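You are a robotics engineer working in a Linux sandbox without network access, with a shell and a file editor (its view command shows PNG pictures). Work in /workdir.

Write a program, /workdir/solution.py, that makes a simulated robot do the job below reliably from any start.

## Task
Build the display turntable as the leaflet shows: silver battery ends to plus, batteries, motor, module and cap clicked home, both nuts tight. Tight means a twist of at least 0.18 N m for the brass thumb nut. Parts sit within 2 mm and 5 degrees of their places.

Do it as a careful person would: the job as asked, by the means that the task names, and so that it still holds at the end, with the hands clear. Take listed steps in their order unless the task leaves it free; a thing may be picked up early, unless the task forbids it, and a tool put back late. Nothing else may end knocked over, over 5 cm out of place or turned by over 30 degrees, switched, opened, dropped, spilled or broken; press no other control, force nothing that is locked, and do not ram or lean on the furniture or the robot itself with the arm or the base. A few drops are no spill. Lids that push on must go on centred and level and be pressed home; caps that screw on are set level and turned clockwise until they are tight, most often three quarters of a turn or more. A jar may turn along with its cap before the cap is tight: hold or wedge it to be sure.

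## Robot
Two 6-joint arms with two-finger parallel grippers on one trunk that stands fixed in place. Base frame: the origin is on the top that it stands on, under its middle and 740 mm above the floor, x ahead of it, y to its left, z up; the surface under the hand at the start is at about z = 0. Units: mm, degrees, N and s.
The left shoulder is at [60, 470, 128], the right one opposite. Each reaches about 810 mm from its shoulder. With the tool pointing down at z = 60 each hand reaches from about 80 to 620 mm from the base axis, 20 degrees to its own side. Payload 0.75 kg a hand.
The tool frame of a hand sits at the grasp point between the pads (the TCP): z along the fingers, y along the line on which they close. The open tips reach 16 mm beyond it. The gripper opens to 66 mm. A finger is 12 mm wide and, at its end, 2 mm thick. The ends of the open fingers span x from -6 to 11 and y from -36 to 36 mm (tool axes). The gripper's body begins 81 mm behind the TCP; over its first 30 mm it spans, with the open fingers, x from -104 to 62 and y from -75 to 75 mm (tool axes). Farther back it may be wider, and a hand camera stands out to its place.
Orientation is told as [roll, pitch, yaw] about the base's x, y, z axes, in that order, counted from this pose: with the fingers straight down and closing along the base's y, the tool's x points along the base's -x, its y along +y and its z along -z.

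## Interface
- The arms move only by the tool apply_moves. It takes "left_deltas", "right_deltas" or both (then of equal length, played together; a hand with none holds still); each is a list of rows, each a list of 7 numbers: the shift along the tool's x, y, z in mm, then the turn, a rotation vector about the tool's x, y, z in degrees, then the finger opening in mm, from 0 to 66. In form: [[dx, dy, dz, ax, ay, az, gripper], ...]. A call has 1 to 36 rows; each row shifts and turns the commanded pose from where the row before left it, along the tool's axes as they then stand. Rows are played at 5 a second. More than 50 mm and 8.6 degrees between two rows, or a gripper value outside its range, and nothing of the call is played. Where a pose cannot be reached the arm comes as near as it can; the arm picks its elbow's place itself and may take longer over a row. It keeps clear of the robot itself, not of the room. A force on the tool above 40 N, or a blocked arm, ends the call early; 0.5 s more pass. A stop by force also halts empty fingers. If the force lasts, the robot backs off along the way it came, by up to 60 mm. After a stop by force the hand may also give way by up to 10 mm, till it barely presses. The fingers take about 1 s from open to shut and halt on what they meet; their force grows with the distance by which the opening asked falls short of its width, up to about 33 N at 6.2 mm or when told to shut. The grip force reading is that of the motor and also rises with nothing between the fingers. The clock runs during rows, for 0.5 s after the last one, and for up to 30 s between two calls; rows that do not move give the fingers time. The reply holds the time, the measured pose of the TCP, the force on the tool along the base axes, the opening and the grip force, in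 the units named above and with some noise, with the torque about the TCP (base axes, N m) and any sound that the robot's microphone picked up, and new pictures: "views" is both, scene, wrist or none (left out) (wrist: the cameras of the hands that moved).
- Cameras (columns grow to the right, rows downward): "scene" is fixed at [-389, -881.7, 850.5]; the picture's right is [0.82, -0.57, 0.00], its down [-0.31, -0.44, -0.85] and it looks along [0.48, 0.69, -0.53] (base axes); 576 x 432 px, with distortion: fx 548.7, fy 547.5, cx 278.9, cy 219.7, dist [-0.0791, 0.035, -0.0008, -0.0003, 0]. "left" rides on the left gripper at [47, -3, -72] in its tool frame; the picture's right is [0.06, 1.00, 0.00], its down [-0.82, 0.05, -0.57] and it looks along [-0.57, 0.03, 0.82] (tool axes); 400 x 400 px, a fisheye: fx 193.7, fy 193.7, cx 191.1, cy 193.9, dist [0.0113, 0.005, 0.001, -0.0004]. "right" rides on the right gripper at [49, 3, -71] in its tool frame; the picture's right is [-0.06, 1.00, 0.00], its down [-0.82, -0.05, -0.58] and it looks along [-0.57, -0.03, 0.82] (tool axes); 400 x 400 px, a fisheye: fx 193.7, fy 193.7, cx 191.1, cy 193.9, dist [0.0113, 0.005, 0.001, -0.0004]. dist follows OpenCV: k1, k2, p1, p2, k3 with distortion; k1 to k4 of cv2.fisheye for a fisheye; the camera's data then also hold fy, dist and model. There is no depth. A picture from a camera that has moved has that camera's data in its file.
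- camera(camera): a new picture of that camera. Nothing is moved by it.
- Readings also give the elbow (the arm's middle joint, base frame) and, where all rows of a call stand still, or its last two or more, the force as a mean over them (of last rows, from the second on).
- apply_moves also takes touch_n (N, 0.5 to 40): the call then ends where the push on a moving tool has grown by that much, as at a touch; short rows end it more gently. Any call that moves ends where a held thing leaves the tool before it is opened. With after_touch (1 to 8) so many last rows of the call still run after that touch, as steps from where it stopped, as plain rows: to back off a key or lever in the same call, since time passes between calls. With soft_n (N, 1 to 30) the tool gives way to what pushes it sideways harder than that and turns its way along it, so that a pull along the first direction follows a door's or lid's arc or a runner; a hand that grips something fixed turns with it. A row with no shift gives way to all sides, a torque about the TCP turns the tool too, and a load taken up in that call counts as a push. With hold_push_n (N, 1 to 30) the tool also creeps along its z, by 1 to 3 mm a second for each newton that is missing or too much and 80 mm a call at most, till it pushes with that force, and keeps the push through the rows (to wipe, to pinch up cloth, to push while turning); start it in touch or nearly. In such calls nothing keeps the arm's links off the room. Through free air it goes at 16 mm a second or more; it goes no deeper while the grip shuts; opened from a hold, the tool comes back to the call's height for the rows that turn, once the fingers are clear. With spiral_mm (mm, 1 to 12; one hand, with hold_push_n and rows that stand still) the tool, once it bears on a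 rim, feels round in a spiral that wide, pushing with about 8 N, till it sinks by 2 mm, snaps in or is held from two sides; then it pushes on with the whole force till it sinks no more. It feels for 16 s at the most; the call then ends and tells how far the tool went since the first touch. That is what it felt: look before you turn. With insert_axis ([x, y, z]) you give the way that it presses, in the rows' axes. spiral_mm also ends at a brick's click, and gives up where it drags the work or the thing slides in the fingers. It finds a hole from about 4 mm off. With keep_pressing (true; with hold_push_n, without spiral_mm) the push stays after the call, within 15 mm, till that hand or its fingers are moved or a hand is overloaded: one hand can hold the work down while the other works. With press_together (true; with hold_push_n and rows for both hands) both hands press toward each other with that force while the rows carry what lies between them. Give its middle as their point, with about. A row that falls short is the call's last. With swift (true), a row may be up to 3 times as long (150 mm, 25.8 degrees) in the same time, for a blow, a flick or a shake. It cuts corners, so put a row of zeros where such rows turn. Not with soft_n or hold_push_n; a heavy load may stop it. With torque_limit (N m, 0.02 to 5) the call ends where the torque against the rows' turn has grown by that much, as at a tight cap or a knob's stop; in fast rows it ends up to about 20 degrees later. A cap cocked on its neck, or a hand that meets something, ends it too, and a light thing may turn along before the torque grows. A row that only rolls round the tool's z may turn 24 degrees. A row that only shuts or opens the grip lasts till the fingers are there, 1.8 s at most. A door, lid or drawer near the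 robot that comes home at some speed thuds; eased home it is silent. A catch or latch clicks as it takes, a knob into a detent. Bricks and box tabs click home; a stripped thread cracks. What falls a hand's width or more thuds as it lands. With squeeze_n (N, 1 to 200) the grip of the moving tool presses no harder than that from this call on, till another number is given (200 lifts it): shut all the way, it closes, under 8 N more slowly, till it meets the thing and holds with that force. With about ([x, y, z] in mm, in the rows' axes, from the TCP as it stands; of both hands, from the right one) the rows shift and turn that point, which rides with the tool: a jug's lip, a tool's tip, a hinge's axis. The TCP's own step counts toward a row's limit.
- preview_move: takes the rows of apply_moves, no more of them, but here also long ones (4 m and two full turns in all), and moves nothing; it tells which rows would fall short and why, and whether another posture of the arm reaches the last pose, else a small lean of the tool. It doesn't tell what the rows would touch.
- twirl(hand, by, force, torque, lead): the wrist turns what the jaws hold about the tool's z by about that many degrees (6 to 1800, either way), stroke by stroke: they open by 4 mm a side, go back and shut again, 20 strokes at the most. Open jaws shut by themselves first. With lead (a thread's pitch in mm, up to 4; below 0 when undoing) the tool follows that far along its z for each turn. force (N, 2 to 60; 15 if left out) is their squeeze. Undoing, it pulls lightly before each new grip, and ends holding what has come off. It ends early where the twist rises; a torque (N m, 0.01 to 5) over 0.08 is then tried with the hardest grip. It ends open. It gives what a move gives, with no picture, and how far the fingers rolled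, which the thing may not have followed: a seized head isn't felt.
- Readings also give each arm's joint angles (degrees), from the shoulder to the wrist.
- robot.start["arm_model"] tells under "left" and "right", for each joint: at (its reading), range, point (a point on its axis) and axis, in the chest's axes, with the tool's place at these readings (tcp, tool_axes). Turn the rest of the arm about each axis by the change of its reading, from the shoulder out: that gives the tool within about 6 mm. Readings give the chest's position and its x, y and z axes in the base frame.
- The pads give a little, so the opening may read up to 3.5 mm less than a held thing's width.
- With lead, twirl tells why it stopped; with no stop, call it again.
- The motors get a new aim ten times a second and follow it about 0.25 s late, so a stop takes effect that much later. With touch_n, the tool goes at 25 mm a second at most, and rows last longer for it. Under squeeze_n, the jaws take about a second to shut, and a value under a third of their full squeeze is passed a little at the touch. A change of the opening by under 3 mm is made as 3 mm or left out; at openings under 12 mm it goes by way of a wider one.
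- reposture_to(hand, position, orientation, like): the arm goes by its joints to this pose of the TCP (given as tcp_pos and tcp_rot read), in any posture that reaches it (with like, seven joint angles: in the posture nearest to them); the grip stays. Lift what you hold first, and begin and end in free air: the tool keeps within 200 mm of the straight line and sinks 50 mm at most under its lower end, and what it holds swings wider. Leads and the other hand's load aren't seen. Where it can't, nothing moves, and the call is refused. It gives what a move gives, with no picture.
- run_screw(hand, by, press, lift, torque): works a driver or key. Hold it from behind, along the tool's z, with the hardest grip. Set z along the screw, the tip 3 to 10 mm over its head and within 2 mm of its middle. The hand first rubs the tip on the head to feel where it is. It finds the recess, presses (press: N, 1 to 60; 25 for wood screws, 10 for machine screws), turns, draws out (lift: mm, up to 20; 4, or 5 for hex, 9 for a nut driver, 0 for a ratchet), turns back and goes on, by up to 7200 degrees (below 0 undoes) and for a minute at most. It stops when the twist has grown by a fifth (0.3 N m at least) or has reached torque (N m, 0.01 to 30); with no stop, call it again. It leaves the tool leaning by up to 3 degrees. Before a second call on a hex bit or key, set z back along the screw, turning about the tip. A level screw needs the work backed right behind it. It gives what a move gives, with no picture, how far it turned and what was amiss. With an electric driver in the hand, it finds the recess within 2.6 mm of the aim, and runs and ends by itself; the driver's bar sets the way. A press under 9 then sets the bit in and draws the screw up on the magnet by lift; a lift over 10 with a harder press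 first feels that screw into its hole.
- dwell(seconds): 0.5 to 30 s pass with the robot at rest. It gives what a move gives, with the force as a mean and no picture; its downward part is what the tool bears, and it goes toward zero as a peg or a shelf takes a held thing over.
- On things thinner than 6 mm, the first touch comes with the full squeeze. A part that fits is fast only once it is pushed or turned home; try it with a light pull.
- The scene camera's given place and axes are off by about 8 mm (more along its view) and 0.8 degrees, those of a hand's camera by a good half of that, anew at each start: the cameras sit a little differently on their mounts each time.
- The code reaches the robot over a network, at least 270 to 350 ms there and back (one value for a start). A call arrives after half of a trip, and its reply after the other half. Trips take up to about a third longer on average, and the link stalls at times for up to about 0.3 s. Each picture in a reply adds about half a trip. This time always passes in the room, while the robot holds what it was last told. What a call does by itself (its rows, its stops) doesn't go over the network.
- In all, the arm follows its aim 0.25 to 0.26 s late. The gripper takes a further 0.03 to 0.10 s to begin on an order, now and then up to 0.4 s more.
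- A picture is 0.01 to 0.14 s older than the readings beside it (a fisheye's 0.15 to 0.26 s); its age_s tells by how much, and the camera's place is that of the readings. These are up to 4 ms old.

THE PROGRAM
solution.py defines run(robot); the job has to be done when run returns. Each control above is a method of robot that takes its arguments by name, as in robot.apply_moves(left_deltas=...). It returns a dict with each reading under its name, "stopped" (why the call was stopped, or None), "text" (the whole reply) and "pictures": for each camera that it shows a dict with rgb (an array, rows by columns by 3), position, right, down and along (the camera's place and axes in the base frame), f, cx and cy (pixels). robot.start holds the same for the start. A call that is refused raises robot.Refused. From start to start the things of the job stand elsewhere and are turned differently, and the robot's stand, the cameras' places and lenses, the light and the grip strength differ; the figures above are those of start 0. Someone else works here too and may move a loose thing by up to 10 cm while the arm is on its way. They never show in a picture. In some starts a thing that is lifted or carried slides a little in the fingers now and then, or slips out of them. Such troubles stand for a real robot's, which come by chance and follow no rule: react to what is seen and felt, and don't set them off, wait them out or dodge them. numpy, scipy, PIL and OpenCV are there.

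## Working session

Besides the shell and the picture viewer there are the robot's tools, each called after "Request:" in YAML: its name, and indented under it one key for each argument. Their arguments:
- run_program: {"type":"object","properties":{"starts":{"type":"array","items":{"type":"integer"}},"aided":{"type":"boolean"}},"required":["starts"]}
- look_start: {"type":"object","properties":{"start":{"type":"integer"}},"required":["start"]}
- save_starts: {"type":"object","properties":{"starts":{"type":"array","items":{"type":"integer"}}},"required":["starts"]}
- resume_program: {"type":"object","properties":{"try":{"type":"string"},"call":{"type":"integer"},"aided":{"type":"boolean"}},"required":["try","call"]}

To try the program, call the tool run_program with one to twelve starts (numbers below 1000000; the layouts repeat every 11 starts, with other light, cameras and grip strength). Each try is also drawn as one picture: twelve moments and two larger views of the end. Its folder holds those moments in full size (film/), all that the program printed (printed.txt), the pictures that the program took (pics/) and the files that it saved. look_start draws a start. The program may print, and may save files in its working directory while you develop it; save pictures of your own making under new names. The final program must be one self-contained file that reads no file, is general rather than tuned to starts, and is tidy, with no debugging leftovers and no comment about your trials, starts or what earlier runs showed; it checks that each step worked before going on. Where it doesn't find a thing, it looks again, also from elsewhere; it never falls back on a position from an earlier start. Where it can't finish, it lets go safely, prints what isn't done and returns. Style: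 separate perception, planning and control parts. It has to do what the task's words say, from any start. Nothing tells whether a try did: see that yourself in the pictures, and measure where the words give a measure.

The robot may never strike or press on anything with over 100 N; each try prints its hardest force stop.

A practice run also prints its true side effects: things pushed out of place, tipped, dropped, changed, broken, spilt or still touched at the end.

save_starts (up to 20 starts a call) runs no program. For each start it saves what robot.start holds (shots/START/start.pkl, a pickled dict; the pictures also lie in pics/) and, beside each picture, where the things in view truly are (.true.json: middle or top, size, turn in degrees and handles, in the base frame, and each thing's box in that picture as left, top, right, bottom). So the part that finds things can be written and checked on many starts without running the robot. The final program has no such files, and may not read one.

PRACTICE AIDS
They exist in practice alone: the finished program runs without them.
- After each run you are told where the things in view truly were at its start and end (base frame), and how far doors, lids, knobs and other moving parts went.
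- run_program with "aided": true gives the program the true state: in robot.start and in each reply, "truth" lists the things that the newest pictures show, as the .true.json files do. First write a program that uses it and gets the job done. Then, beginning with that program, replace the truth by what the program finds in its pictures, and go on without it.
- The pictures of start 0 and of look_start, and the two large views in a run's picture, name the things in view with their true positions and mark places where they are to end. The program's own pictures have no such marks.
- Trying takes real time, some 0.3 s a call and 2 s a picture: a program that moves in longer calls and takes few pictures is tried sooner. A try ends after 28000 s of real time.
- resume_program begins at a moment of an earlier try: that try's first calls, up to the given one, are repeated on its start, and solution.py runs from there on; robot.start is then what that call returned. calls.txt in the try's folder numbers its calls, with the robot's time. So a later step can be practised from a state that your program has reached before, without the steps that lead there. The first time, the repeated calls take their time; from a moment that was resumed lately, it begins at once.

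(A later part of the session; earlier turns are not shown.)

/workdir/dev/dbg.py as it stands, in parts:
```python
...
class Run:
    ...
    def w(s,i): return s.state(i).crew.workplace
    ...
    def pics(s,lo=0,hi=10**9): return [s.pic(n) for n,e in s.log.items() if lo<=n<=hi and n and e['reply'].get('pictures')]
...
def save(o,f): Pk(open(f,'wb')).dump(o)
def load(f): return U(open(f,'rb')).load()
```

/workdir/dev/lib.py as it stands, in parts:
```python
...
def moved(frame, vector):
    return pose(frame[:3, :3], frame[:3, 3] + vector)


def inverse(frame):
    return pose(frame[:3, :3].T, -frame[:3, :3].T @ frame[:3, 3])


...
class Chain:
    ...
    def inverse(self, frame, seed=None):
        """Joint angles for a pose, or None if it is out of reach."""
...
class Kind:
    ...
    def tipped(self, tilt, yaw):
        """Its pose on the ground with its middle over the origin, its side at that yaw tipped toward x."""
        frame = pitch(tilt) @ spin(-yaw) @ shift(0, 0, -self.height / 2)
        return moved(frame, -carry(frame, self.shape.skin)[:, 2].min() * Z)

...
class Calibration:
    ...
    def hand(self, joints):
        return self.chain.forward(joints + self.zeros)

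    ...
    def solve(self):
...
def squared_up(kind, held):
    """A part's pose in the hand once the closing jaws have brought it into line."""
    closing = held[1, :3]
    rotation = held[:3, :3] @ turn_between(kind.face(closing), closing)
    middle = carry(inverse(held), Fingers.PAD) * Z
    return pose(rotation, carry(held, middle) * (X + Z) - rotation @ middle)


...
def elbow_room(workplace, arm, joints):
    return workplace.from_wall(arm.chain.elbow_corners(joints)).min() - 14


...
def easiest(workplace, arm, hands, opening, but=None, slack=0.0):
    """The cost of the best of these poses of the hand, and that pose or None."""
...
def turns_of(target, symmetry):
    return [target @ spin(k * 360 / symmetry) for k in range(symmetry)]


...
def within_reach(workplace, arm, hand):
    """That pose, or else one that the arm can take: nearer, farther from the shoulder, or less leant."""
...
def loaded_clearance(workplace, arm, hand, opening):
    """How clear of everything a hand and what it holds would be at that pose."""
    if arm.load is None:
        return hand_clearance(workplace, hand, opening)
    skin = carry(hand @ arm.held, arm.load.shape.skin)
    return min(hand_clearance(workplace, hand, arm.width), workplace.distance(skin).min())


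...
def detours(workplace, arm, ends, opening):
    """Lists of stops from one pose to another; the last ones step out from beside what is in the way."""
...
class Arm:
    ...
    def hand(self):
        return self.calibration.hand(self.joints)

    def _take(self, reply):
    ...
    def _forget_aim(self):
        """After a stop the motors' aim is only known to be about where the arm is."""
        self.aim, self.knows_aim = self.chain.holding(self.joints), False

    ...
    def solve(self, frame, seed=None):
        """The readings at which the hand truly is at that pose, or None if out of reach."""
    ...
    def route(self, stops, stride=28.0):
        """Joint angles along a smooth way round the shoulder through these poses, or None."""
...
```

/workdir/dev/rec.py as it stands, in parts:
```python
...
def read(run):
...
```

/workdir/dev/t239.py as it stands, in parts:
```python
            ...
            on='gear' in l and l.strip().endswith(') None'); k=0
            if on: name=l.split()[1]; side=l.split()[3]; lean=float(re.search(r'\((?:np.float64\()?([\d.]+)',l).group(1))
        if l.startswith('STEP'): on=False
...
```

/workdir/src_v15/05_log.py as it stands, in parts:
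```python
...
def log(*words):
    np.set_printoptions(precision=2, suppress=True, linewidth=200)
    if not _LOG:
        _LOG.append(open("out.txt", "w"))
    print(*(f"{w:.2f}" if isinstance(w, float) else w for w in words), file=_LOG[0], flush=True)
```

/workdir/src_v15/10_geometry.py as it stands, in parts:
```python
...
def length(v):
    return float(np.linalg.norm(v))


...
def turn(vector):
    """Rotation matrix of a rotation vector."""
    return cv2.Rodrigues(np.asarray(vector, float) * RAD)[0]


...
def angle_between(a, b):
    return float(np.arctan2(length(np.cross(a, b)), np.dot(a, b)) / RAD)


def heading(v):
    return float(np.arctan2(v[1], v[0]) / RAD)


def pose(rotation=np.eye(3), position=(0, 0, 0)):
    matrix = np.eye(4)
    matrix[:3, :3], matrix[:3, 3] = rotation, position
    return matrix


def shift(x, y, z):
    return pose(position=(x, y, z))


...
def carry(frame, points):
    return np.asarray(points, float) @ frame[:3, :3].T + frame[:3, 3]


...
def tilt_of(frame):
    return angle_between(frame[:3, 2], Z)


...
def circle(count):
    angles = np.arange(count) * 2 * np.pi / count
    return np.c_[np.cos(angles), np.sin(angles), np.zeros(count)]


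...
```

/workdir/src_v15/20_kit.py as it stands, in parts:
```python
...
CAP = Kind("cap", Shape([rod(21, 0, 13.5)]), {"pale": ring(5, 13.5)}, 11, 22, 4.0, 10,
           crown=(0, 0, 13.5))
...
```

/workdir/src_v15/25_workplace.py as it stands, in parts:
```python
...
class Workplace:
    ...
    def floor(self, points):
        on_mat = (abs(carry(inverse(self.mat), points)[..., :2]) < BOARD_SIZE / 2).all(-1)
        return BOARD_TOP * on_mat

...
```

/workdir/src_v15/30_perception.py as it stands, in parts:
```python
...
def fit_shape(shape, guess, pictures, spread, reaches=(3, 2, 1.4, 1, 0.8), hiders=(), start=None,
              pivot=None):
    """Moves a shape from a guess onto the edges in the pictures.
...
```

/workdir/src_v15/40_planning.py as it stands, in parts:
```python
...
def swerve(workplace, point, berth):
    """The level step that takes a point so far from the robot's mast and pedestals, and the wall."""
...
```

View /workdir/pics/a.png

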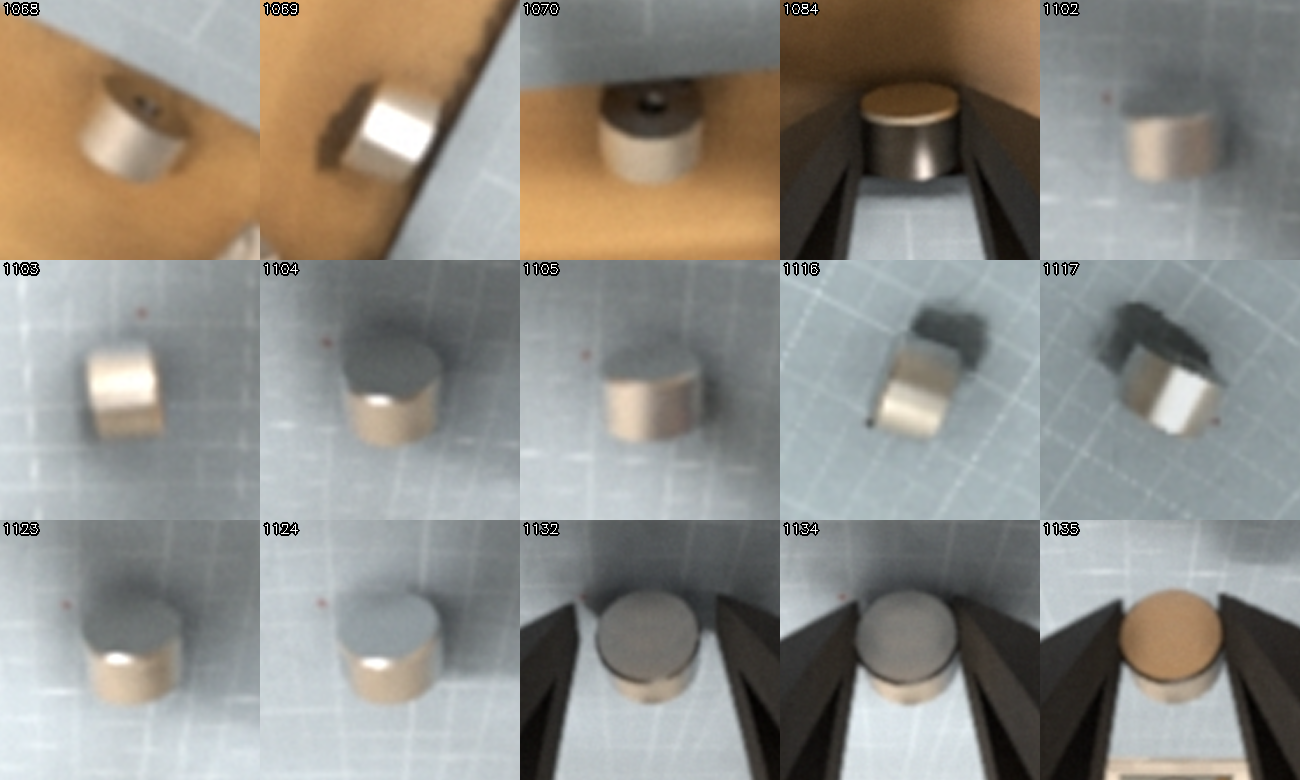

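```bash
cd /workdir/dev; for r in 039_start44 039_start55 040_start66 041_start77 043_start88 045_start99; do echo == $r; sed -n '/^STEP 15/,$p' ../runs/$r/out.txt | grep "inspect\|TROUBLE\|PLAN\|track\|strays\|tight" | sed 's/np.float64//g; s/array//g' | head -16| cut -c1-140; done
```

```text
== 039_start44
  inspect right [('cap', [471.4, -147.6, -1.4], 0, (0.38))]
  strays [([472.0, -147.0, 2.0], 19, (0.45)), ([462.0, -150.0, 13.0], 101, (0.45)), ([462.0, -150.0, 13.0], 101, (0.44))]
PLAN cap right 51.90 (170.0, 22) (([187. , -15. ,  23.5]), 180.0)
  track [-0.58 -1.47  0.    0.11  0.02 -0.  ] 0.33 0.26 81
TROUBLE the cap has moved
  inspect right [('cap', [467.7, -146.9, 3.1], 29, (0.4))]
  strays [([462.0, -148.0, 14.0], 98, (0.44)), ([471.0, -148.0, -2.0], 11, (0.44)), ([480.0, -148.0, 13.0], 107, (0.43))]
PLAN cap right 10.15 (28.0, 22) None
  track [ 0.62 -1.04 -0.    0.2   0.12  0.  ] 0.26 0.26 81
TROUBLE the cap has moved
  inspect right [('cap', [467.0, -149.2, 3.2], 28, (0.38))]
  strays [([466.0, -148.0, 8.0], 84, (0.45)), ([470.0, -144.0, 6.0], 22, (0.43)), ([469.0, -154.0, 13.0], 121, (0.43))]
PLAN cap right 18.34 (91.0, 22) (([188.96,  -8.54,  20.5 ]), 90.0)
  track [-2.89 -1.79 -0.58 -0.24  0.17 -0.  ] 0.53 0.42 81
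  track [ 0.11  0.62 -0.28  0.05  0.78  0.  ] 0.56 0.45 81
  inspect right []
== 039_start55
  inspect right [('cap', [471.4, -141.2, -1.4], 0, (0.48))]
  strays [([463.0, -142.0, 11.0], 98, (0.59)), ([463.0, -142.0, 11.0], 99, (0.59)), ([463.0, -142.0, 11.0], 98, (0.58))]
PLAN cap right 31.45 (104.0, 22) (([231.05, -39.6 ,  22.23]), 97.75477895233442)
  track [ 1.81 -0.79 -0.28 -0.14  0.21 -0.  ] 0.50 0.40 81
  track [-1.98  0.86  0.21  0.   -0.99  0.  ] 0.46 0.37 81
  track [ 0.21  0.06  0.14  0.25 -0.69 -0.  ] 0.46 0.37 81
  inspect right [('cap', [239.5, -43.5, 8.0], 0, (0.38))]
  strays [([245.0, -43.0, 22.0], 107, (0.48)), ([245.0, -44.0, 22.0], 107, (0.47)), ([245.0, -43.0, 21.0], 106, (0.47))]
PLAN cap right 15.24 (106.0, 22) (([237.66, -38.96,  23.08]), 102.0)
  track [ 0.88 -1.57 -0.52 -0.3   0.07 -0.  ] 0.35 0.28 81
  track [-3.14  2.44 -0.05  0.15 -0.13 -0.  ] 0.33 0.26 80
  inspect right [('cap', [236.3, -44.1, 10.7], 0, (0.37))]
  strays [([232.0, -53.0, 22.0], 93, (0.51)), ([239.0, -39.0, 19.0], 22, (0.43)), ([239.0, -39.0, 18.0], 26, (0.41))]
PLAN cap right 7.79 (58.0, 22) (([196.04, -45.  ,  14.6 ]), 25.999999999999996)
  track [ 0.99 -0.27 -0.01 -0.09  0.14  0.  ] 0.47 0.38 81
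  track [ 0.12 -0.62 -0.07  0.17 -0.06 -0.  ] 0.67 0.54 80
== 040_start66
  inspect right [('cap', [472.6, -136.8, -3.2], 0, (0.42))]
  strays [([464.0, -141.0, 11.0], 91, (0.59)), ([464.0, -141.0, 11.0], 91, (0.58)), ([464.0, -141.0, 11.0], 96, (0.56))]
PLAN cap right 26.09 (112.0, 22) (([189.02, -23.56,  20.74]), 91.00657051408177)
  track [ 0.19 -0.06 -0.1  -0.04  0.83  0.  ] 0.59 0.48 81
  track [-0.26  0.03 -0.13  0.02  0.24  0.  ] 0.43 0.35 80
  inspect right []
  strays [([188.0, -35.0, 23.0], 102, (0.41)), ([188.0, -35.0, 22.0], 102, (0.41)), ([188.0, -34.0, 22.0], 99, (0.39))]
PLAN cap right 6.00 (50.0, 22) (([184.04, -30.  ,  14.6 ]), 25.999999999999996)
  track [ 0.19  0.43  0.19 -0.19  0.56  0.  ] 0.46 0.37 80
  track [-0.87 -0.42  0.07 -0.1   0.56  0.  ] 0.49 0.39 78
  inspect left [('cap', [185.3, -22.7, 8.2], 0, (0.7))]
PLAN cap left 0.00 (0.0, 22) None
  track [-0.29  0.16 -0.08 -0.07  0.4   0.  ] 0.64 0.64 79
  track [ 0.39 -0.28  0.03  0.6  -0.21 -0.  ] 0.65 0.65 80
== 041_start77
  inspect right [('cap', [472.3, -140.7, -2.3], 0, (0.42))]
  strays [([465.0, -142.0, 10.0], 91, (0.6)), ([465.0, -142.0, 10.0], 91, (0.6)), ([465.0, -142.0, 10.0], 91, (0.6))]
PLAN cap right 31.44 (97.0, 22) (([231.  , -39.56,  20.67]), 90.7149400749384)
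  track [-0.98  0.08 -0.14 -0.11  0.01  0.  ] 0.57 0.45 81
  track [ 0.81  0.24 -0.05 -0.18  0.23  0.  ] 0.63 0.50 81
  inspect right []
  strays [([244.0, -47.0, 23.0], 88, (0.43)), ([244.0, -47.0, 23.0], 88, (0.42)), ([243.0, -48.0, 23.0], 88, (0.41))]
PLAN cap right 9.45 (63.0, 22) (([196.04, -45.  ,  14.6 ]), 25.999999999999996)
  track [ 2.41 -4.31  0.02 -0.19  0.24  0.  ] 0.55 0.44 81
TROUBLE the cap has moved
  inspect right [('cap', [237.6, -39.8, 8.0], 0, (0.36))]
  strays [([240.0, -51.0, 21.0], 94, (0.44)), ([240.0, -50.0, 21.0], 91, (0.42)), ([241.0, -50.0, 21.0], 91, (0.42))]
PLAN cap right 8.30 (58.0, 22) (([184.04, -15.  ,  14.6 ]), 25.999999999999996)
  track [ 1.8  -1.06 -0.34 -0.44  0.4   0.  ] 0.42 0.34 81
  track [ 0.61  0.67 -0.16 -0.76  0.98 -0.  ] 0.52 0.42 81
  inspect left [('cap', [184.7, -18.1, 8.3], 0, (0.73))]
== 043_start88
  inspect right [('cap', [466.7, -140.4, 4.8], 33, (0.37))]
  strays [([476.0, -142.0, 10.0], 82, (0.49)), ([463.0, -142.0, 12.0], 98, (0.49)), ([476.0, -142.0, 10.0], 82, (0.49))]
PLAN cap right 31.46 (105.0, 22) (([218.92, -39.71,  22.35]), 98.36739746631648)
  track [ 1.44 -0.64 -0.41 -0.09  0.27 -0.  ] 0.40 0.32 81
  track [ 0.16  0.34 -0.01 -0.11 -0.53  0.  ] 0.37 0.30 81
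  inspect right []
  strays [([232.0, -43.0, 22.0], 105, (0.35)), ([232.0, -43.0, 22.0], 105, (0.34)), ([219.0, -46.0, 19.0], 76, (0.34))]
  strays [([218.0, -45.0, 20.0], 83, (0.33)), ([219.0, -46.0, 17.0], 80, (0.32)), ([232.0, -44.0, 19.0], 101, (0.32))]
TROUBLE the cap is not where it was seen
  inspect left []
  strays [([230.0, -44.0, 22.0], 90, (0.45)), ([217.0, -47.0, 22.0], 90, (0.44)), ([216.0, -42.0, 21.0], 89, (0.44))]
PLAN cap left 10.14 (69.0, 22) (([112.04, 150.  ,   4.6 ]), 25.999999999999996)
  track [ 1.7  -0.01  0.03 -0.05  0.02  0.  ] 0.48 0.39 81
  track [-0.8   0.54 -0.06 -0.36 -0.42  0.  ] 0.63 0.50 80
  tight travel 15.00 [214.88 -45.23  57.7 ] [110.09 149.55  47.59] 456.00 16.82 15.82
TROUBLE the left arm finds no clear way to [110. 150.  48.]
== 045_start99
  inspect right [('cap', [459.3, -131.1, 9.2], 73, (0.39))]
  strays [([470.0, -121.0, 8.0], 90, (0.49)), ([470.0, -121.0, 9.0], 90, (0.49)), ([470.0, -121.0, 8.0], 90, (0.49))]
PLAN cap right inf False None
TROUBLE no way to grip the cap is free
  inspect right []
  strays [([471.0, -135.0, 11.0], 88, (0.49)), ([471.0, -134.0, 10.0], 80, (0.48)), ([469.0, -121.0, 13.0], 100, (0.48))]
PLAN cap right inf False None
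TROUBLE no way to grip the cap is free
  inspect right []
  strays [([469.0, -121.0, 13.0], 100, (0.5)), ([469.0, -121.0, 13.0], 100, (0.48)), ([471.0, -134.0, 10.0], 80, (0.48))]
PLAN cap right inf False None
TROUBLE no way to grip the cap is free
  inspect right [('cap', [470.3, -123.8, -1.1], 0, (0.36))]
  strays [([469.0, -121.0, 13.0], 100, (0.53)), ([471.0, -134.0, 11.0], 80, (0.52)), ([471.0, -134.0, 11.0], 80, (0.52))]
PLAN cap right inf False None
TROUBLE no way to grip the cap is free
```

```bash
cd /workdir; sed -n '/^class Fit/,/^def find_fingers/p' src/30_perception.py | head -130; cat dev/t220.py | head -50
```

```text
class Fit:
    """A shape's pose as found in pictures."""
    pose: np.ndarray
    score: float
    information: np.ndarray
    points: int


def visible_contour(shape, frame, picture, hiders):
    """The edge points of a shape at that pose which the picture can show."""
    contour = shape.contour(carry(inverse(frame), picture.eye))
    points = carry(frame, contour[0])
    seen = picture.in_frame(picture.project(points))
    if not isinstance(shape, Fingers):
        for hider, place in [(picture.fingers, picture.hand), *hiders]:
            back = inverse(place)
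            seen[seen] = ~hider.hides(carry(back, picture.eye), carry(back, points[seen]), 1.2)
    return [column[seen] for column in contour]


def edge_equations(contour, frame, picture, reach, grain=0.0):
    """Offsets of the picture's edges from the contour, their weights and their Jacobian.

    Its columns are the pose's six-vector, and a swelling of the outline by light and shade.
    """
    points, tangents, outward = contour[:3]
    to_camera = inverse(picture.camera) @ frame
    local = carry(to_camera, points)
    pixels = picture.pixels(local)
    slopes = np.stack([picture.pixels(local + 0.1 * axis) - pixels
                       for axis in to_camera[:3, :3].T], -1) * 10
    along = unit(np.einsum("nij,nj->ni", slopes, tangents))
    normals = np.c_[-along[:, 1], along[:, 0]]
    blur = max(0.5, round(2 * grain * picture.focal[0] / length(local.mean(0))) / 2)
    offsets, weights = picture.edges_near(pixels, normals, reach, blur)
    pull = np.einsum("ni,nij->nj", normals, slopes)
    swell = np.linalg.norm(pull, axis=1) * np.sign((pull * outward).sum(1))
    return offsets, weights, np.c_[pull, np.cross(points, pull) * RAD, swell]


def fit_shape(shape, guess, pictures, spread, reaches=(3, 2, 1.4, 1, 0.8), hiders=(), start=None,
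              pivot=None):
    """Moves a shape from a guess onto the edges in the pictures.

    `spread` is how far the guess may be off, along and about its own axes or those of a pivot.
    """
    frame = guess if start is None else start
    offset = np.eye(4) if pivot is None else inverse(pivot) @ guess
    to_pivot = np.kron(np.eye(2), offset[:3, :3])
    to_pivot[:3, 3:] = np.cross(offset[:3, 3], offset[:3, :3].T).T * RAD
    prior = to_pivot.T / np.square(spread, dtype=float) @ to_pivot
    information, found = np.zeros((6, 6)), np.zeros(0)
    for reach in reaches:
        contours = [(visible_contour(shape, frame, p, hiders), p) for p in pictures]
        contours = [(contour, p) for contour, p in contours if len(contour[0]) > 5]
        if not contours:
            return Fit(frame, 0.0, np.zeros((6, 6)), 0)
        for _ in range(2):
            offsets, found, jacobian = map(np.concatenate, zip(
                *(edge_equations(contour, frame, p, reach, shape.grain) for contour, p in contours)))
            weighted = jacobian.T * found / max(reach, 1) ** 2
            normal = weighted @ jacobian
            weighted = weighted[:6] - np.outer(normal[6, :6], weighted[6]) / (normal[6, 6] + shape.swell ** -2)
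            information = weighted @ jacobian[:, :6]
            back = np.kron(np.eye(2), frame[:3, :3].T @ guess[:3, :3])
            step = np.linalg.solve(information + back @ prior @ back.T,
                                   weighted @ offsets - back @ prior @ gap(guess, frame))
            frame = frame @ nudge(step)
    return Fit(frame, float(found.mean()), information, len(found))


def chassis_guesses(picture):
    """Rough poses of the chassis: a dark deck in a pale surround, with a teal socket."""
    scale = 2.5
    points, pixels = picture.plan((350, 20), (560, 760), DECK, scale)
    rgb, clear = cv2.remap(picture.rgb, pixels, None, cv2.INTER_LINEAR), picture.shows(pixels)
    if clear.sum() < 2000:
        return []
    tone = np.log(rgb.astype(np.float32) + 8)
    bright = tone.mean(2)
    dark = np.clip((np.percentile(bright[clear], 70) - 0.22 - bright) / 0.15, -1, 1) * clear
    teal = tone[..., 1] - tone[..., 0]
    teal = cv2.GaussianBlur(np.clip((teal - cv2.medianBlur(np.uint8(np.clip(
        teal * 100 + 128, 0, 255)), 15) / np.float32(100) + 1.28) / 0.15, 0, 1) * clear, (0, 0), 3)
    grid = np.stack(np.meshgrid(*[(np.arange(121) - 60) * scale] * 2, indexing="ij"), -1)
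    guesses = []
    for yaw in range(0, 360, 8):
        local = grid @ turn(Z * yaw)[:2, :2]
        beyond = (abs(local) - (75, 95)).max(-1)
        deck = np.float32((beyond < 0) & (beyond > -35)) - ((beyond > 0) & (beyond < 25))
        socket = np.float32((abs(local - (53, 19.5)) < (12, 18)).all(-1))
        score = (cv2.filter2D(np.float32(dark), -1, deck / abs(deck).sum())
                 + 2 * cv2.filter2D(np.float32(teal), -1, socket / socket.sum()))
        best = np.unravel_index(score.argmax(), score.shape)
        guesses.append((score[best], shift(*points[best][:2], 0) @ spin(yaw)))
    return [guess for _, guess in sorted(guesses, key=lambda item: -item[0])[:4]]


def search_chassis(picture, guesses):
    """The best fit of the chassis from rough guesses, or None."""
    fits = []
    for guess in guesses:
        for step in ((0, 0), (8, 0), (-8, 0), (0, 8), (0, -8)):
            fits.append(fit_shape(CHASSIS, guess @ shift(*step, 0), [picture], (30, 30, 10, 4, 4, 8),
                                  (7, 5, 4, 3, 2, 1.4, 1, 0.8)))
            if fits[-1].score > 0.62 and fits[-1].points > 250:
                return fits[-1]
    best = max(fits, key=lambda fit: fit.score * (fit.points > 250), default=None)
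    return best if best and best.score > 0.5 and best.points > 250 else None


def commonest_tone(tones):
    hues = tones - tones.mean(1, keepdims=True)
    usual = np.median(hues, 0)
    for spread in (0.1, 0.05, 0.03, 0.03):
        weights = np.exp(-0.5 * np.square((hues - usual) / spread).sum(1)) + 1e-12
        usual = weights @ hues / weights.sum()
    return weights @ tones / weights.sum()


class Calibration:
    """What an arm's readings are off by, learnt from pictures of the chassis and the fingers.

    The unknowns are the six joints' zeros, the camera's seat, and the chassis's x, y and yaw.
    """

    SPREAD = np.array([0.01, 1.0, 1.0, 3, 3, 3, 4, 4, 4, 0.4, 0.4, 0.4, 1e3, 1e3, 1e2])

    def __init__(self, chain, mount):
        self.chain, self.given_mount = chain, mount
from dbg import *
import sys,lib; lib.log=lambda *a:None
for run,n,w,ps,t in load('capcases%s.pkl'%sys.argv[1]):
    c=np.array(t['centre'],float); 
    same=[p for p in take_stock(w,ps,[CAP],c) if p.kind is CAP and length((p.middle-c)[:2])<30]
    s=max(same,key=lambda p:p.score,default=None)
    if s and s.score>0.62 and t['tilt']<5: print('%03d'%t['tilt'],run,n,'fine %.2f'%s.score); continue
    st=find_strays(w,CAP,ps,s.middle if s else c)
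    print('%03d'%t['tilt'],run,n,s and '%d %.2f'%(tilt_of(s.pose),s.score),'| stray',*['%d %.2f'%(tilt_of(p.pose),p.score) for p in st],flush=True)
```

```bash
cd /workdir/dev; ls t21[5-9].py; grep -l "capcases" *.py; cat $(grep -l "capcases" *.py | head -1) | head -30; cat par.sh
```

```text
t215.py
t216.py
t217.py
t218.py
t219.py
t219.py
t220.py
from dbg import *
import sys,re,os
cases=[]
for d in sorted(glob.glob('../runs/03[89]_start*')+glob.glob('../runs/041_start*'))[int(sys.argv[1])::2]:
    m=re.search(r'STEP 15 cap call (\d+)',open(d+'/out.txt').read())
    if not m or not os.path.exists(d+'/log.pkl'): continue
    lo=int(m[1]); R=Run(os.path.basename(d),lo,10**6); w=R.w(15); w.loose=[]; ps=R.pics(lo+1); last=-9
    for a,b in zip(ps,ps[1:]):
        T=[t for t in a.truth or [] if 'cap' in t['name'] and t['centre'][2]<30 and 'bottle' not in t['name']]
        if T and a.n>last+1 and a.side==b.side and b.n-a.n<=3 and all(125<length(p.eye-T[0]['centre'])<185 and p.fingers.opening>60 for p in (a,b)):
            pass
            cases.append((d[8:],a.n,w,[a,b],T[0])); last=b.n
save(cases,'capcases%s.pkl'%sys.argv[1])
print(len(cases))
#!/bin/bash
s=$1; shift
(OMP_NUM_THREADS=1 python3 $s 0 "$@" > a.out 2>&1 & OMP_NUM_THREADS=1 python3 $s 1 "$@" > b.out 2>&1; wait); cat a.out b.out | sort
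```

```bash
cd /workdir/dev; cat > t242.py <<'E'
from dbg import *
import sys,re,os
cases=[]
for d in sorted(sum((glob.glob(f'../runs/{r}_start*') for r in ('038','039','040','041','043','045','046')),[]))[int(sys.argv[1])::2]:
    m=re.search(r'STEP 15 cap call (\d+)',open(d+'/out.txt').read())
    if not m or not os.path.exists(d+'/log.pkl'): continue
    lo=int(m[1]); R=Run(os.path.basename(d),lo,10**6); w=R.w(15); w.loose=[]; ps=R.pics(lo+1); last=-9
    for a,b in zip(ps,ps[1:]):
        T=[t for t in a.truth or [] if 'cap' in t['name'] and t['centre'][2]<30 and 'bottle' not in t['name']]
        if T and a.n>last+1 and a.side==b.side and b.n-a.n<=3 and all(125<length(p.eye-T[0]['centre'])<185 and p.fingers.opening>60 for p in (a,b)) and angle_between((a.eye-T[0]['centre'])*(X+Y),(b.eye-T[0]['centre'])*(X+Y))>50:
            more=[p for p in ps if p.side==a.side and p is not a and p is not b and p.fingers.opening>40 and any('cap' in t['name'] and t['centre']==T[0]['centre'] for t in p.truth or []) and length(p.eye-T[0]['centre'])<200]
            cases.append((d[8:],a.n,w,[a,b],T[0],more[:4])); last=b.n
save(cases,'capcases%s.pkl'%sys.argv[1])
import collections; print(len(cases),collections.Counter((int(c[4]['tilt']/10+.5)*10,int(c[4]['centre'][2]/3)*3) for c in cases))
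E
sed -i 's/for run,n,w,ps,t in/for run,n,w,ps,t,more in/' t220.py; time ./par.sh t242.py
```

```text
70 Counter({(0, 15): 22, (90, 9): 16, (0, 6): 11, (90, 21): 11, (40, 9): 7, (180, 15): 2, (30, 9): 1})
72 Counter({(0, 15): 23, (90, 9): 23, (0, 6): 13, (90, 21): 7, (40, 9): 5, (50, 12): 1})
real	0m4.425s
user	0m4.427s
sys	0m2.760s
```

```bash
cd /workdir/dev; cat > t243.py <<'E'
from dbg import *
import sys,lib; lib.log=lambda *a:None
mid=shift(0,0,-6.75)
def best(w,ps,c,rots,spread,zc):
    fits=[]
    for r in rots:
        for s in (0*X,*4*circle(4)):
            p=c+s; p[2]=w.floor(p)+zc
            fits.append(fit_shape(CAP.shape,pose(r,p)@mid,ps,spread,(3,2)))
    fits=[fit_shape(CAP.shape,f.pose,ps,spread,(2,1.4,1,.8)) for f in sorted(fits,key=lambda f:-f.score)[:4]]
    return max(fits,key=lambda f:f.score)
for run,n,w,ps,t,more in load('capcases%s.pkl'%sys.argv[1]):
    if t['tilt']<5 and hash(n)%4: continue
    c=np.array(t['centre'],float); out=[]
    for views in (ps,ps+more[:2]) if more else (ps,):
        u=best(w,views,c,[np.eye(3)],(4,4,1,.5,.5,.01),6.75)
        l=best(w,views,c,[turn(Z*a)@turn(Y*90) for a in range(0,180,20)],(1,4,4,12,1,.01),10.5)
        m=carry(l.pose,6.75*Z)
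        out.append('U %.2f L %.2f yaw %4.0f tilt %3.0f d %s'%(u.score,l.score,(heading(l.pose[:3,2])-t['yaw'])%180-90,tilt_of(l.pose),(m-c).round(0)))
    print('%03d'%t['tilt'],'%2d'%c[2],run[:3],run[9:],n,' | '.join(out),flush=True)
E
time ./par.sh t243.py
```

```text
000  7 038 34 1052 U 0.69 L 0.32 yaw   -5 tilt  89 d [-3.  3.  1.] | U 0.68 L 0.32 yaw   -5 tilt  89 d [-3.  3.  0.]
000  7 039 52 1184 U 0.74 L 0.38 yaw   79 tilt  89 d [-6. -0.  2.] | U 0.73 L 0.38 yaw   80 tilt  88 d [-6. -1.  0.]
000  7 041 76 1760 U 0.67 L 0.31 yaw  -66 tilt  90 d [-1. -2.  5.] | U 0.65 L 0.33 yaw  -19 tilt  94 d [-2.  1. -3.]
000  7 041 78 1704 U 0.65 L 0.35 yaw  -75 tilt  90 d [-4.  3.  0.] | U 0.65 L 0.35 yaw  -70 tilt  90 d [-4.  2. -0.]
000  7 043 85 1284 U 0.74 L 0.38 yaw   81 tilt  89 d [-7. -1.  2.] | U 0.73 L 0.37 yaw   83 tilt  89 d [-6. -1.  2.]
000  7 045 96 1312 U 0.71 L 0.34 yaw   86 tilt  88 d [-7. -1.  3.] | U 0.71 L 0.33 yaw   89 tilt  88 d [-7. -1.  2.]
000 17 039 47 1320 U 0.71 L 0.34 yaw   57 tilt  91 d [-5. -2.  5.] | U 0.70 L 0.33 yaw   60 tilt  91 d [-4. -2.  4.]
000 17 039 51 936 U 0.29 L 0.22 yaw  -22 tilt  89 d [-2. -6.  5.] | U 0.55 L 0.24 yaw   67 tilt  91 d [-10.  -2.   4.]
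000 17 043 81 932 U 0.25 L 0.28 yaw  -56 tilt  90 d [-6.  1.  2.] | U 0.23 L 0.26 yaw  -55 tilt  91 d [-7.  1.  2.]
000 17 043 86 1328 U 0.27 L 0.28 yaw  -86 tilt  88 d [1. 5. 3.] | U 0.23 L 0.25 yaw  -72 tilt  89 d [ 0.  4. -7.]
000 17 043 88 1264 U 0.69 L 0.36 yaw   85 tilt  87 d [-4. -1.  2.] | U 0.69 L 0.32 yaw   89 tilt  89 d [-5. -1.  0.]
000 17 045 100 1012 U 0.62 L 0.37 yaw   39 tilt  92 d [-1.  3.  4.] | U 0.60 L 0.34 yaw   12 tilt  93 d [0. 4. 0.]
000 17 045 96 1280 U 0.72 L 0.35 yaw  -32 tilt  89 d [-1. -0.  5.] | U 0.71 L 0.38 yaw  -82 tilt  92 d [-3. -0.  1.]
000 17 045 98 1020 U 0.60 L 0.31 yaw  -82 tilt  92 d [-4. -1.  6.] | U 0.61 L 0.31 yaw  -77 tilt  93 d [-4. -1.  5.]
000 17 046 113 1416 U 0.65 L 0.28 yaw   62 tilt  91 d [-3. -4.  3.] | U 0.62 L 0.29 yaw   76 tilt  91 d [-2. -3.  4.]
034 11 046 112 968 U 0.53 L 0.34 yaw  -37 tilt  91 d [-8. -6. -1.] | U 0.35 L 0.32 yaw  -41 tilt  91 d [-8. -6.  0.]
035 11 039 49 1238 U 0.16 L 0.22 yaw   42 tilt  90 d [ 9.  2. -1.] | U 0.15 L 0.21 yaw   43 tilt  91 d [ 9.  2. -2.]
035 11 040 57 1352 U 0.52 L 0.33 yaw  -53 tilt  90 d [-6. -6. -0.] | U 0.51 L 0.32 yaw  -66 tilt  90 d [-7. -6.  0.]
035 11 041 71 1463 U 0.17 L 0.20 yaw   18 tilt  91 d [ 7.  4. -1.] | U 0.18 L 0.26 yaw   23 tilt  87 d [2. 5. 7.]
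035 11 043 79 938 U 0.23 L 0.21 yaw  -39 tilt  92 d [-4. -5. -2.] | U 0.19 L 0.22 yaw  -38 tilt  91 d [-5. -5. -0.]
035 11 043 82 1017 U 0.17 L 0.26 yaw  -74 tilt  89 d [ 4. -8. -4.] | U 0.18 L 0.25 yaw   24 tilt  89 d [-2.  6. 10.]
035 11 043 90 1063 U 0.46 L 0.36 yaw  -38 tilt  92 d [-8. -6.  0.] | U 0.39 L 0.32 yaw  -48 tilt  91 d [-8. -7.  2.]
035 11 046 104 1242 U 0.14 L 0.24 yaw   16 tilt  91 d [ 3.  6. -1.] | U 0.16 L 0.26 yaw   18 tilt  88 d [2. 6. 1.]
036 11 038 38 1064 U 0.20 L 0.29 yaw  -71 tilt  88 d [ 4. -8. -3.] | U 0.18 L 0.28 yaw   19 tilt  90 d [ 7.  3. -3.]
037 11 041 68 1289 U 0.23 L 0.23 yaw  -36 tilt  91 d [-5. -4. -1.] | U 0.23 L 0.26 yaw  -37 tilt  91 d [-5. -4. -0.]
037 11 045 101 1393 U 0.31 L 0.25 yaw   19 tilt  91 d [-9. -4.  0.] | U 0.23 L 0.23 yaw   14 tilt  91 d [-9. -4.  1.]
037 11 045 93 1376 U 0.21 L 0.21 yaw   16 tilt  90 d [ 9.  3. -2.] | U 0.23 L 0.26 yaw   17 tilt  90 d [ 9.  3. -3.]
038 11 038 35 993 U 0.29 L 0.25 yaw   -9 tilt  90 d [-5. -4. -2.] | U 0.27 L 0.23 yaw  -49 tilt  90 d [-3. -7. -1.]
047 12 041 72 1583 U 0.17 L 0.27 yaw   70 tilt  89 d [ 5.  4. -3.] | U 0.16 L 0.25 yaw  -23 tilt  91 d [-1.  6.  0.]
085 11 039 44 1083 U 0.38 L 0.49 yaw  -12 tilt  90 d [-5. -1. -2.] | U 0.36 L 0.47 yaw   -8 tilt  97 d [-6. -1. -2.]
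085 11 039 44 1087 U 0.36 L 0.40 yaw  -11 tilt  92 d [-6. -1. -1.] | U 0.37 L 0.43 yaw  -12 tilt  86 d [-5. -1. -1.]
085 11 040 62 1511 U 0.36 L 0.40 yaw   21 tilt  88 d [-2. -4. -1.] | U 0.31 L 0.34 yaw  -81 tilt  86 d [-5. -1.  3.]
085 11 040 62 1514 U 0.32 L 0.29 yaw  -78 tilt  92 d [-5. -2.  1.] | U 0.29 L 0.36 yaw   21 tilt  89 d [-2. -4. -2.]
085 11 040 62 1517 U 0.21 L 0.31 yaw   11 tilt  87 d [-2. -5. -1.] | U 0.23 L 0.35 yaw  -78 tilt  94 d [-5. -1.  2.]
085 11 040 64 1175 U 0.13 L 0.13 yaw   88 tilt  90 d [-2.  9. -0.] | U 0.14 L 0.11 yaw   69 tilt  91 d [ 2. -7. -3.]
085 11 040 64 1208 U 0.12 L 0.22 yaw  -85 tilt  90 d [ 7.  1. -2.] | U 0.12 L 0.20 yaw  -84 tilt  90 d [ 7.  1. -2.]
085 11 041 73 1154 U 0.33 L 0.34 yaw  -72 tilt  88 d [-5. -2. -2.] | U 0.22 L 0.25 yaw  -86 tilt  90 d [-7. -2. -0.]
085 11 041 74 1666 U 0.31 L 0.45 yaw    4 tilt  95 d [-3. -1. -1.] | U 0.28 L 0.50 yaw    4 tilt  97 d [-3. -1.  0.]
085 11 041 74 1669 U 0.34 L 0.50 yaw    2 tilt  95 d [-3. -1. -0.] | U 0.29 L 0.48 yaw    3 tilt  97 d [-3. -1. -0.]
085 11 041 74 1672 U 0.38 L 0.46 yaw    2 tilt  93 d [-2. -1. -1.] | U 0.32 L 0.48 yaw    3 tilt  97 d [-3. -1.  0.]
085 11 041 74 1703 U 0.39 L 0.48 yaw    2 tilt  89 d [-5.  0. -1.] | U 0.32 L 0.47 yaw    3 tilt  89 d [-5.  1. -1.]
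085 11 041 78 1283 U 0.38 L 0.54 yaw  -11 tilt  92 d [-3.  3. -3.] | U 0.33 L 0.50 yaw  -11 tilt  92 d [-3.  2. -3.]
085 11 041 78 1286 U 0.33 L 0.52 yaw  -12 tilt  92 d [-3.  3. -3.] | U 0.36 L 0.53 yaw  -11 tilt  87 d [-3.  3. -3.]
085 11 041 78 1430 U 0.36 L 0.47 yaw  -14 tilt  88 d [-4.  2. -4.] | U 0.34 L 0.50 yaw  -15 tilt  87 d [-4.  2. -4.]
085 11 041 78 1632 U 0.34 L 0.59 yaw  -14 tilt  87 d [-4.  2. -3.] | U 0.34 L 0.54 yaw  -13 tilt  85 d [-4.  3. -3.]
085 11 041 78 1667 U 0.35 L 0.42 yaw  -12 tilt  90 d [-3.  0.  1.] | U 0.33 L 0.43 yaw  -13 tilt  90 d [-3.  0. -0.]
085 11 041 78 1671 U 0.36 L 0.46 yaw  -13 tilt  92 d [-3.  0. -2.] | U 0.33 L 0.44 yaw  -13 tilt  92 d [-3.  0. -1.]
085 21 039 44 1123 U 0.35 L 0.56 yaw  -12 tilt  91 d [-5.  0. -1.] | U 0.27 L 0.47 yaw  -12 tilt  91 d [-5.  0. -1.]
085 21 039 55 1261 U 0.37 L 0.50 yaw   -3 tilt  91 d [-4. -1. -0.] | U 0.31 L 0.50 yaw   -2 tilt  92 d [-5. -1. -0.]
085 21 041 69 1766 U 0.40 L 0.61 yaw   -3 tilt  87 d [ 1. -1. -1.] | U 0.38 L 0.62 yaw   -3 tilt  86 d [ 1. -1. -1.]
085 21 041 70 1314 U 0.24 L 0.29 yaw    6 tilt  90 d [ 5.  1. -1.] | U 0.20 L 0.28 yaw   84 tilt  91 d [-8. -1. -3.]
085 21 043 88 1235 U 0.25 L 0.35 yaw    1 tilt  91 d [-4. -1. -1.] | U 0.24 L 0.41 yaw    1 tilt  93 d [-4. -1. -1.]
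085 21 046 110 1102 U 0.33 L 0.34 yaw   -2 tilt  90 d [-3. -2. -1.] | U 0.28 L 0.38 yaw    0 tilt  91 d [-3. -0. -1.]
085 21 046 110 1106 U 0.32 L 0.37 yaw   -1 tilt  90 d [-3. -1. -1.] | U 0.32 L 0.36 yaw   -2 tilt  88 d [-3. -1. -1.]
085 21 046 110 1110 U 0.28 L 0.39 yaw    1 tilt  90 d [-4.  2. -1.] | U 0.28 L 0.37 yaw   -1 tilt  89 d [-3. -1. -1.]
085 21 046 110 1116 U 0.36 L 0.47 yaw   -2 tilt  92 d [-4. -1. -2.] | U 0.34 L 0.49 yaw   -3 tilt  88 d [-4. -1. -1.]
085 21 046 110 1121 U 0.28 L 0.41 yaw   -3 tilt  85 d [-2.  0.  0.] | U 0.29 L 0.35 yaw   -1 tilt  85 d [-2. -1. -1.]
085 21 046 110 1152 U 0.37 L 0.37 yaw    0 tilt  90 d [-3. -0. -0.] | U 0.28 L 0.38 yaw    1 tilt  92 d [-4. -1. -1.]
090 11 038 33 1208 U 0.43 L 0.58 yaw    0 tilt  91 d [-5. -2. -1.] | U 0.29 L 0.56 yaw    0 tilt  91 d [-5. -2.  0.]
090 11 039 55 1185 U 0.43 L 0.57 yaw    1 tilt  93 d [-6. -1. -0.] | U 0.38 L 0.57 yaw    1 tilt  92 d [-5. -1. -0.]
090 11 040 63 1821 U 0.31 L 0.41 yaw    1 tilt  90 d [-5.  0. -1.] | U 0.28 L 0.49 yaw    1 tilt  89 d [-4. -0. -1.]
090 11 040 63 1837 U 0.29 L 0.51 yaw    1 tilt  92 d [-4. -1. -0.] | U 0.26 L 0.47 yaw    2 tilt  91 d [-4. -1. -0.]
090 11 040 64 1378 U 0.14 L 0.19 yaw  -89 tilt  90 d [ 4.  3. -1.] | U 0.11 L 0.26 yaw  -89 tilt  91 d [ 4.  7. -2.]
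090 11 040 66 1533 U 0.40 L 0.56 yaw    0 tilt  89 d [-5. -1. -0.] | U 0.34 L 0.56 yaw    1 tilt  92 d [-5. -1. -0.]
090 11 041 69 1644 U 0.46 L 0.53 yaw    0 tilt  91 d [-2. -2. -0.] | U 0.42 L 0.55 yaw    1 tilt  91 d [-2. -3. -1.]
090 11 041 70 1278 U 0.16 L 0.44 yaw    1 tilt  90 d [12.  4. -0.] | U 0.11 L 0.14 yaw    6 tilt  90 d [-0.  2. -1.]
090 11 041 70 1283 U 0.09 L 0.20 yaw    1 tilt  91 d [-1.  2.  2.] | U 0.23 L 0.26 yaw  -87 tilt  89 d [10.  5. -1.]
090 11 041 76 1724 U 0.36 L 0.60 yaw    0 tilt  90 d [-4. -1. -2.] | U 0.33 L 0.56 yaw    0 tilt  91 d [-5. -2. -0.]
090 11 041 77 1086 U 0.39 L 0.59 yaw    1 tilt  91 d [-4. -1. -1.] | U 0.36 L 0.59 yaw    1 tilt  89 d [-5. -1. -0.]
090 11 043 88 1085 U 0.33 L 0.46 yaw    0 tilt  93 d [-6. -1. -0.] | U 0.30 L 0.45 yaw    1 tilt  92 d [-5. -2.  0.]
090 11 045 99 1170 U 0.29 L 0.49 yaw   -0 tilt  89 d [-3. -0. -2.] | U 0.32 L 0.49 yaw   -1 tilt  89 d [-4. -1. -1.]
090 11 045 99 1173 U 0.34 L 0.48 yaw   -0 tilt  90 d [-4. -1.  0.] | U 0.34 L 0.47 yaw   -0 tilt  89 d [-4. -0. -1.]
090 11 045 99 1176 U 0.33 L 0.52 yaw   -0 tilt  89 d [-4. -1. -0.] | U 0.31 L 0.49 yaw   -0 tilt  89 d [-4. -0. -1.]
090 11 045 99 1179 U 0.34 L 0.52 yaw   -1 tilt  90 d [-4. -1.  0.] | U 0.32 L 0.50 yaw   -1 tilt  90 d [-4. -0. -1.]
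090 11 045 99 1182 U 0.35 L 0.52 yaw    1 tilt  89 d [-4. -0. -1.] | U 0.30 L 0.49 yaw    0 tilt  89 d [-3. -0. -2.]
090 11 045 99 1185 U 0.37 L 0.51 yaw    1 tilt  89 d [-4. -0. -0.] | U 0.35 L 0.49 yaw    0 tilt  89 d [-3. -0. -2.]
090 11 045 99 1188 U 0.35 L 0.51 yaw   -0 tilt  88 d [-4. -0. -1.] | U 0.33 L 0.49 yaw   -0 tilt  88 d [-3. -0. -2.]
090 11 045 99 1191 U 0.32 L 0.45 yaw   -1 tilt  90 d [-4. -1. -0.] | U 0.33 L 0.46 yaw   -0 tilt  90 d [-3. -0. -2.]
090 11 046 110 1068 U 0.33 L 0.51 yaw    0 tilt  94 d [-5. -0. -1.] | U 0.31 L 0.50 yaw    1 tilt  94 d [-5. -1. -0.]
090 21 039 55 1227 U 0.37 L 0.49 yaw    2 tilt  90 d [-4. -1. -1.] | U 0.32 L 0.47 yaw    2 tilt  89 d [-4. -1. -1.]
090 21 040 66 1564 U 0.26 L 0.47 yaw   -2 tilt  91 d [-5. -0. -1.] | U 0.31 L 0.50 yaw   -2 tilt  89 d [-5. -0. -1.]
090 21 041 77 1118 U 0.32 L 0.43 yaw   -2 tilt  88 d [-0.  2.  1.] | U 0.30 L 0.46 yaw   -0 tilt  89 d [-4. -1. -0.]
090 21 041 77 1122 U 0.36 L 0.42 yaw   -1 tilt  90 d [-3. -0. -1.] | U 0.34 L 0.41 yaw   -3 tilt  89 d [-0.  2.  2.]
090 21 043 88 1117 U 0.30 L 0.34 yaw    3 tilt  90 d [-5. -0. -1.] | U 0.22 L 0.33 yaw    1 tilt  83 d [-3.  0. -1.]
090 21 043 88 1154 U 0.31 L 0.43 yaw    1 tilt  90 d [-5. -0.  0.] | U 0.31 L 0.46 yaw    1 tilt  90 d [-5. -1. -0.]
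090 21 043 88 1188 U 0.24 L 0.37 yaw   -0 tilt  86 d [-3. -1. -0.] | U 0.24 L 0.32 yaw   -2 tilt  84 d [-3. -0. -1.]
180 17 038 33 1234 U 0.53 L 0.26 yaw   86 tilt  89 d [-1. -5.  4.] | U 0.51 L 0.27 yaw   18 tilt  93 d [-5. -0.  3.]
180 17 038 33 1262 U 0.70 L 0.44 yaw    4 tilt  86 d [-4. -1.  3.] | U 0.68 L 0.46 yaw    5 tilt  85 d [-4. -1.  3.]
real	0m54.401s
user	1m45.431s
sys	0m0.546s
```

```bash
cd /workdir/dev; cat > t244.py <<'E'
from dbg import *
import lib; lib.log=lambda *a:None
for run,n,G in (('046_start110',1135,(192.56,-48.72,58.49)),):
    R=Run(run,n-3,n+3); w=R.w(15); w.loose=[]; arm=R.arms['right']; arm._take(R.log[n]['reply']); arm._forget_aim(); arm.meets_own_body=lambda f:False
    nt=[e for e in R.notes if e['name']=='note:inhand']; 
    arm.load=CAP; part=pose(turn(Z*190)@turn(Y*99),(245,-46,52))
    if part[0,2]>0: print('?')
    arm.held=squared_up(CAP,inverse(arm.hand)@part); print(arm.held[:3,3], angle_between(arm.hand[:3,2],-Z), arm.joints)
    targets=[t@CAP.tipped(26,0) for t in turns_of(shift(187,-45,10),24)]
    for yaw in (0,180):
      targets=[t@CAP.tipped(26,yaw) for t in turns_of(shift(187,-45,10),24)]
      cost,goal=easiest(w,arm,[t@inverse(arm.held) for t in targets],26,slack=2.0)
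      if goal is None: continue
      goal=within_reach(w,arm,moved(goal,26*Z)); print(cost,goal[:3,3],angle_between(goal[:3,2],-Z),arm.solve(goal))
      for st in list(detours(w,arm,(arm.hand,goal),0))[:12]:
        way=arm.route(st)
        print([s[:3,3].round().tolist() for s in st], way and (len(way),round(min(loaded_clearance(w,arm,arm.calibration.hand(q),0) for q in way),1),round(min(elbow_room(w,arm,q) for q in way))))
E
python3 t244.py
```

```text
[-11.5    0.    12.95] 27.21886160832058 [ 77.25  21.04  98.96 -30.12  58.05  89.88]
9.62941007819028 [183.44 -47.34  57.88] 45.89878337364423 [ 87.22  13.79 120.05 -67.83  41.09 -67.88]
[[183.0, -47.0, 58.0]] (25, -46.0, 1086)
[[229.0, -49.0, 78.0], [183.0, -47.0, 78.0], [183.0, -47.0, 58.0]] (27, -45.8, 1094)
[[229.0, -49.0, 98.0], [183.0, -47.0, 98.0], [183.0, -47.0, 58.0]] (30, -43.2, 1094)
[[229.0, -49.0, 118.0], [183.0, -47.0, 118.0], [183.0, -47.0, 58.0]] (32, -43.1, 1094)
[[229.0, -49.0, 138.0], [183.0, -47.0, 138.0], [183.0, -47.0, 58.0]] (33, -42.1, 1097)
[[229.0, -49.0, 158.0], [183.0, -47.0, 158.0], [183.0, -47.0, 58.0]] (35, -41.9, 1092)
[[229.0, -49.0, 178.0], [183.0, -47.0, 178.0], [183.0, -47.0, 58.0]] (37, -41.8, 1091)
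[[229.0, -49.0, 198.0], [183.0, -47.0, 198.0], [183.0, -47.0, 58.0]] (38, -44.3, 1092)
[[229.0, -49.0, 218.0], [183.0, -47.0, 218.0], [183.0, -47.0, 58.0]] (40, -44.2, 1091)
[[184.0, -47.0, 58.0], [183.0, -47.0, 58.0]] (26, -45.6, 1086)
[[229.0, -49.0, 78.0], [184.0, -47.0, 78.0], [183.0, -47.0, 78.0], [183.0, -47.0, 58.0]] (28, -45.4, 1094)
[[229.0, -49.0, 98.0], [184.0, -47.0, 98.0], [183.0, -47.0, 98.0], [183.0, -47.0, 58.0]] (31, -43.0, 1094)
```

```bash
cd /workdir/dev; cat >> t244.py <<'E'
      ends=(arm.hand,goal)
      for berth in (200,230,260,300):
       for height in (60,120,160,200):
        legs=[]
        for end in ends:
            up, aside = max(height - end[2, 3], 0) * Z, swerve(w, end[:3, 3], berth)
            steps = [up] * int(up[2] > 3) + [up + aside] * int(aside.any())
            legs.append([within_reach(w, arm, moved(end, step)) for step in steps])
        st=legs[0] + legs[1][::-1] + [ends[1]]; way=arm.route(st)
        print(berth,height,[s[:3,3].round().tolist() for s in st][1:3], way and (len(way),round(min(loaded_clearance(w,arm,arm.calibration.hand(q),0) for q in way),1),round(min(elbow_room(w,arm,q) for q in way))))
E
python3 t244.py | tail -16; grep -h "finds no clear way" ../runs/04[0-6]*/out.txt ../runs/039*/out.txt | sort | uniq -c
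```

```text
200 60 [[238.0, -58.0, 60.0], [183.0, -47.0, 58.0]] (28, -6.5, 1084)
200 120 [[240.0, -51.0, 120.0], [238.0, -58.0, 120.0]] (36, -4.8, 1095)
200 160 [[240.0, -51.0, 160.0], [238.0, -58.0, 160.0]] (39, -2.3, 1092)
200 200 [[240.0, -51.0, 200.0], [238.0, -58.0, 200.0]] (44, -2.9, 1091)
230 60 [[267.0, -64.0, 60.0], [183.0, -47.0, 58.0]] (31, 8.4, 1079)
230 120 [[269.0, -56.0, 120.0], [267.0, -64.0, 120.0]] (39, 8.0, 1095)
230 160 [[269.0, -56.0, 160.0], [267.0, -64.0, 160.0]] (42, 7.3, 1092)
230 200 [[269.0, -56.0, 200.0], [267.0, -64.0, 200.0]] (47, 6.3, 1091)
260 60 [[297.0, -69.0, 60.0], [183.0, -47.0, 58.0]] (33, 8.4, 1073)
260 120 [[299.0, -61.0, 120.0], [297.0, -69.0, 120.0]] (41, 8.0, 1095)
260 160 [[299.0, -61.0, 160.0], [297.0, -69.0, 160.0]] (44, 7.3, 1092)
260 200 [[299.0, -61.0, 200.0], [297.0, -69.0, 200.0]] (49, 6.3, 1091)
300 60 [[336.0, -77.0, 60.0], [183.0, -47.0, 58.0]] (35, 8.4, 1064)
300 120 [[338.0, -67.0, 120.0], [336.0, -77.0, 120.0]] (43, 8.0, 1085)
300 160 [[338.0, -67.0, 160.0], [336.0, -77.0, 160.0]] (47, 7.3, 1092)
300 200 [[338.0, -67.0, 200.0], [336.0, -77.0, 200.0]] (51, 6.3, 1091)
      4   no view the left arm finds no clear way to [143. 553. 189.]
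      3   no view the left arm finds no clear way to [144. 553. 189.]
      5   no view the left arm finds no clear way to [145. 553. 189.]
      1 TROUBLE the left arm finds no clear way to [110. 150.  48.]
      1 TROUBLE the left arm finds no clear way to [183.  -6.  52.]
      1 TROUBLE the right arm finds no clear way to [193. -49.  58.]
      1 TROUBLE the right arm finds no clear way to [252. -43.  58.]
```

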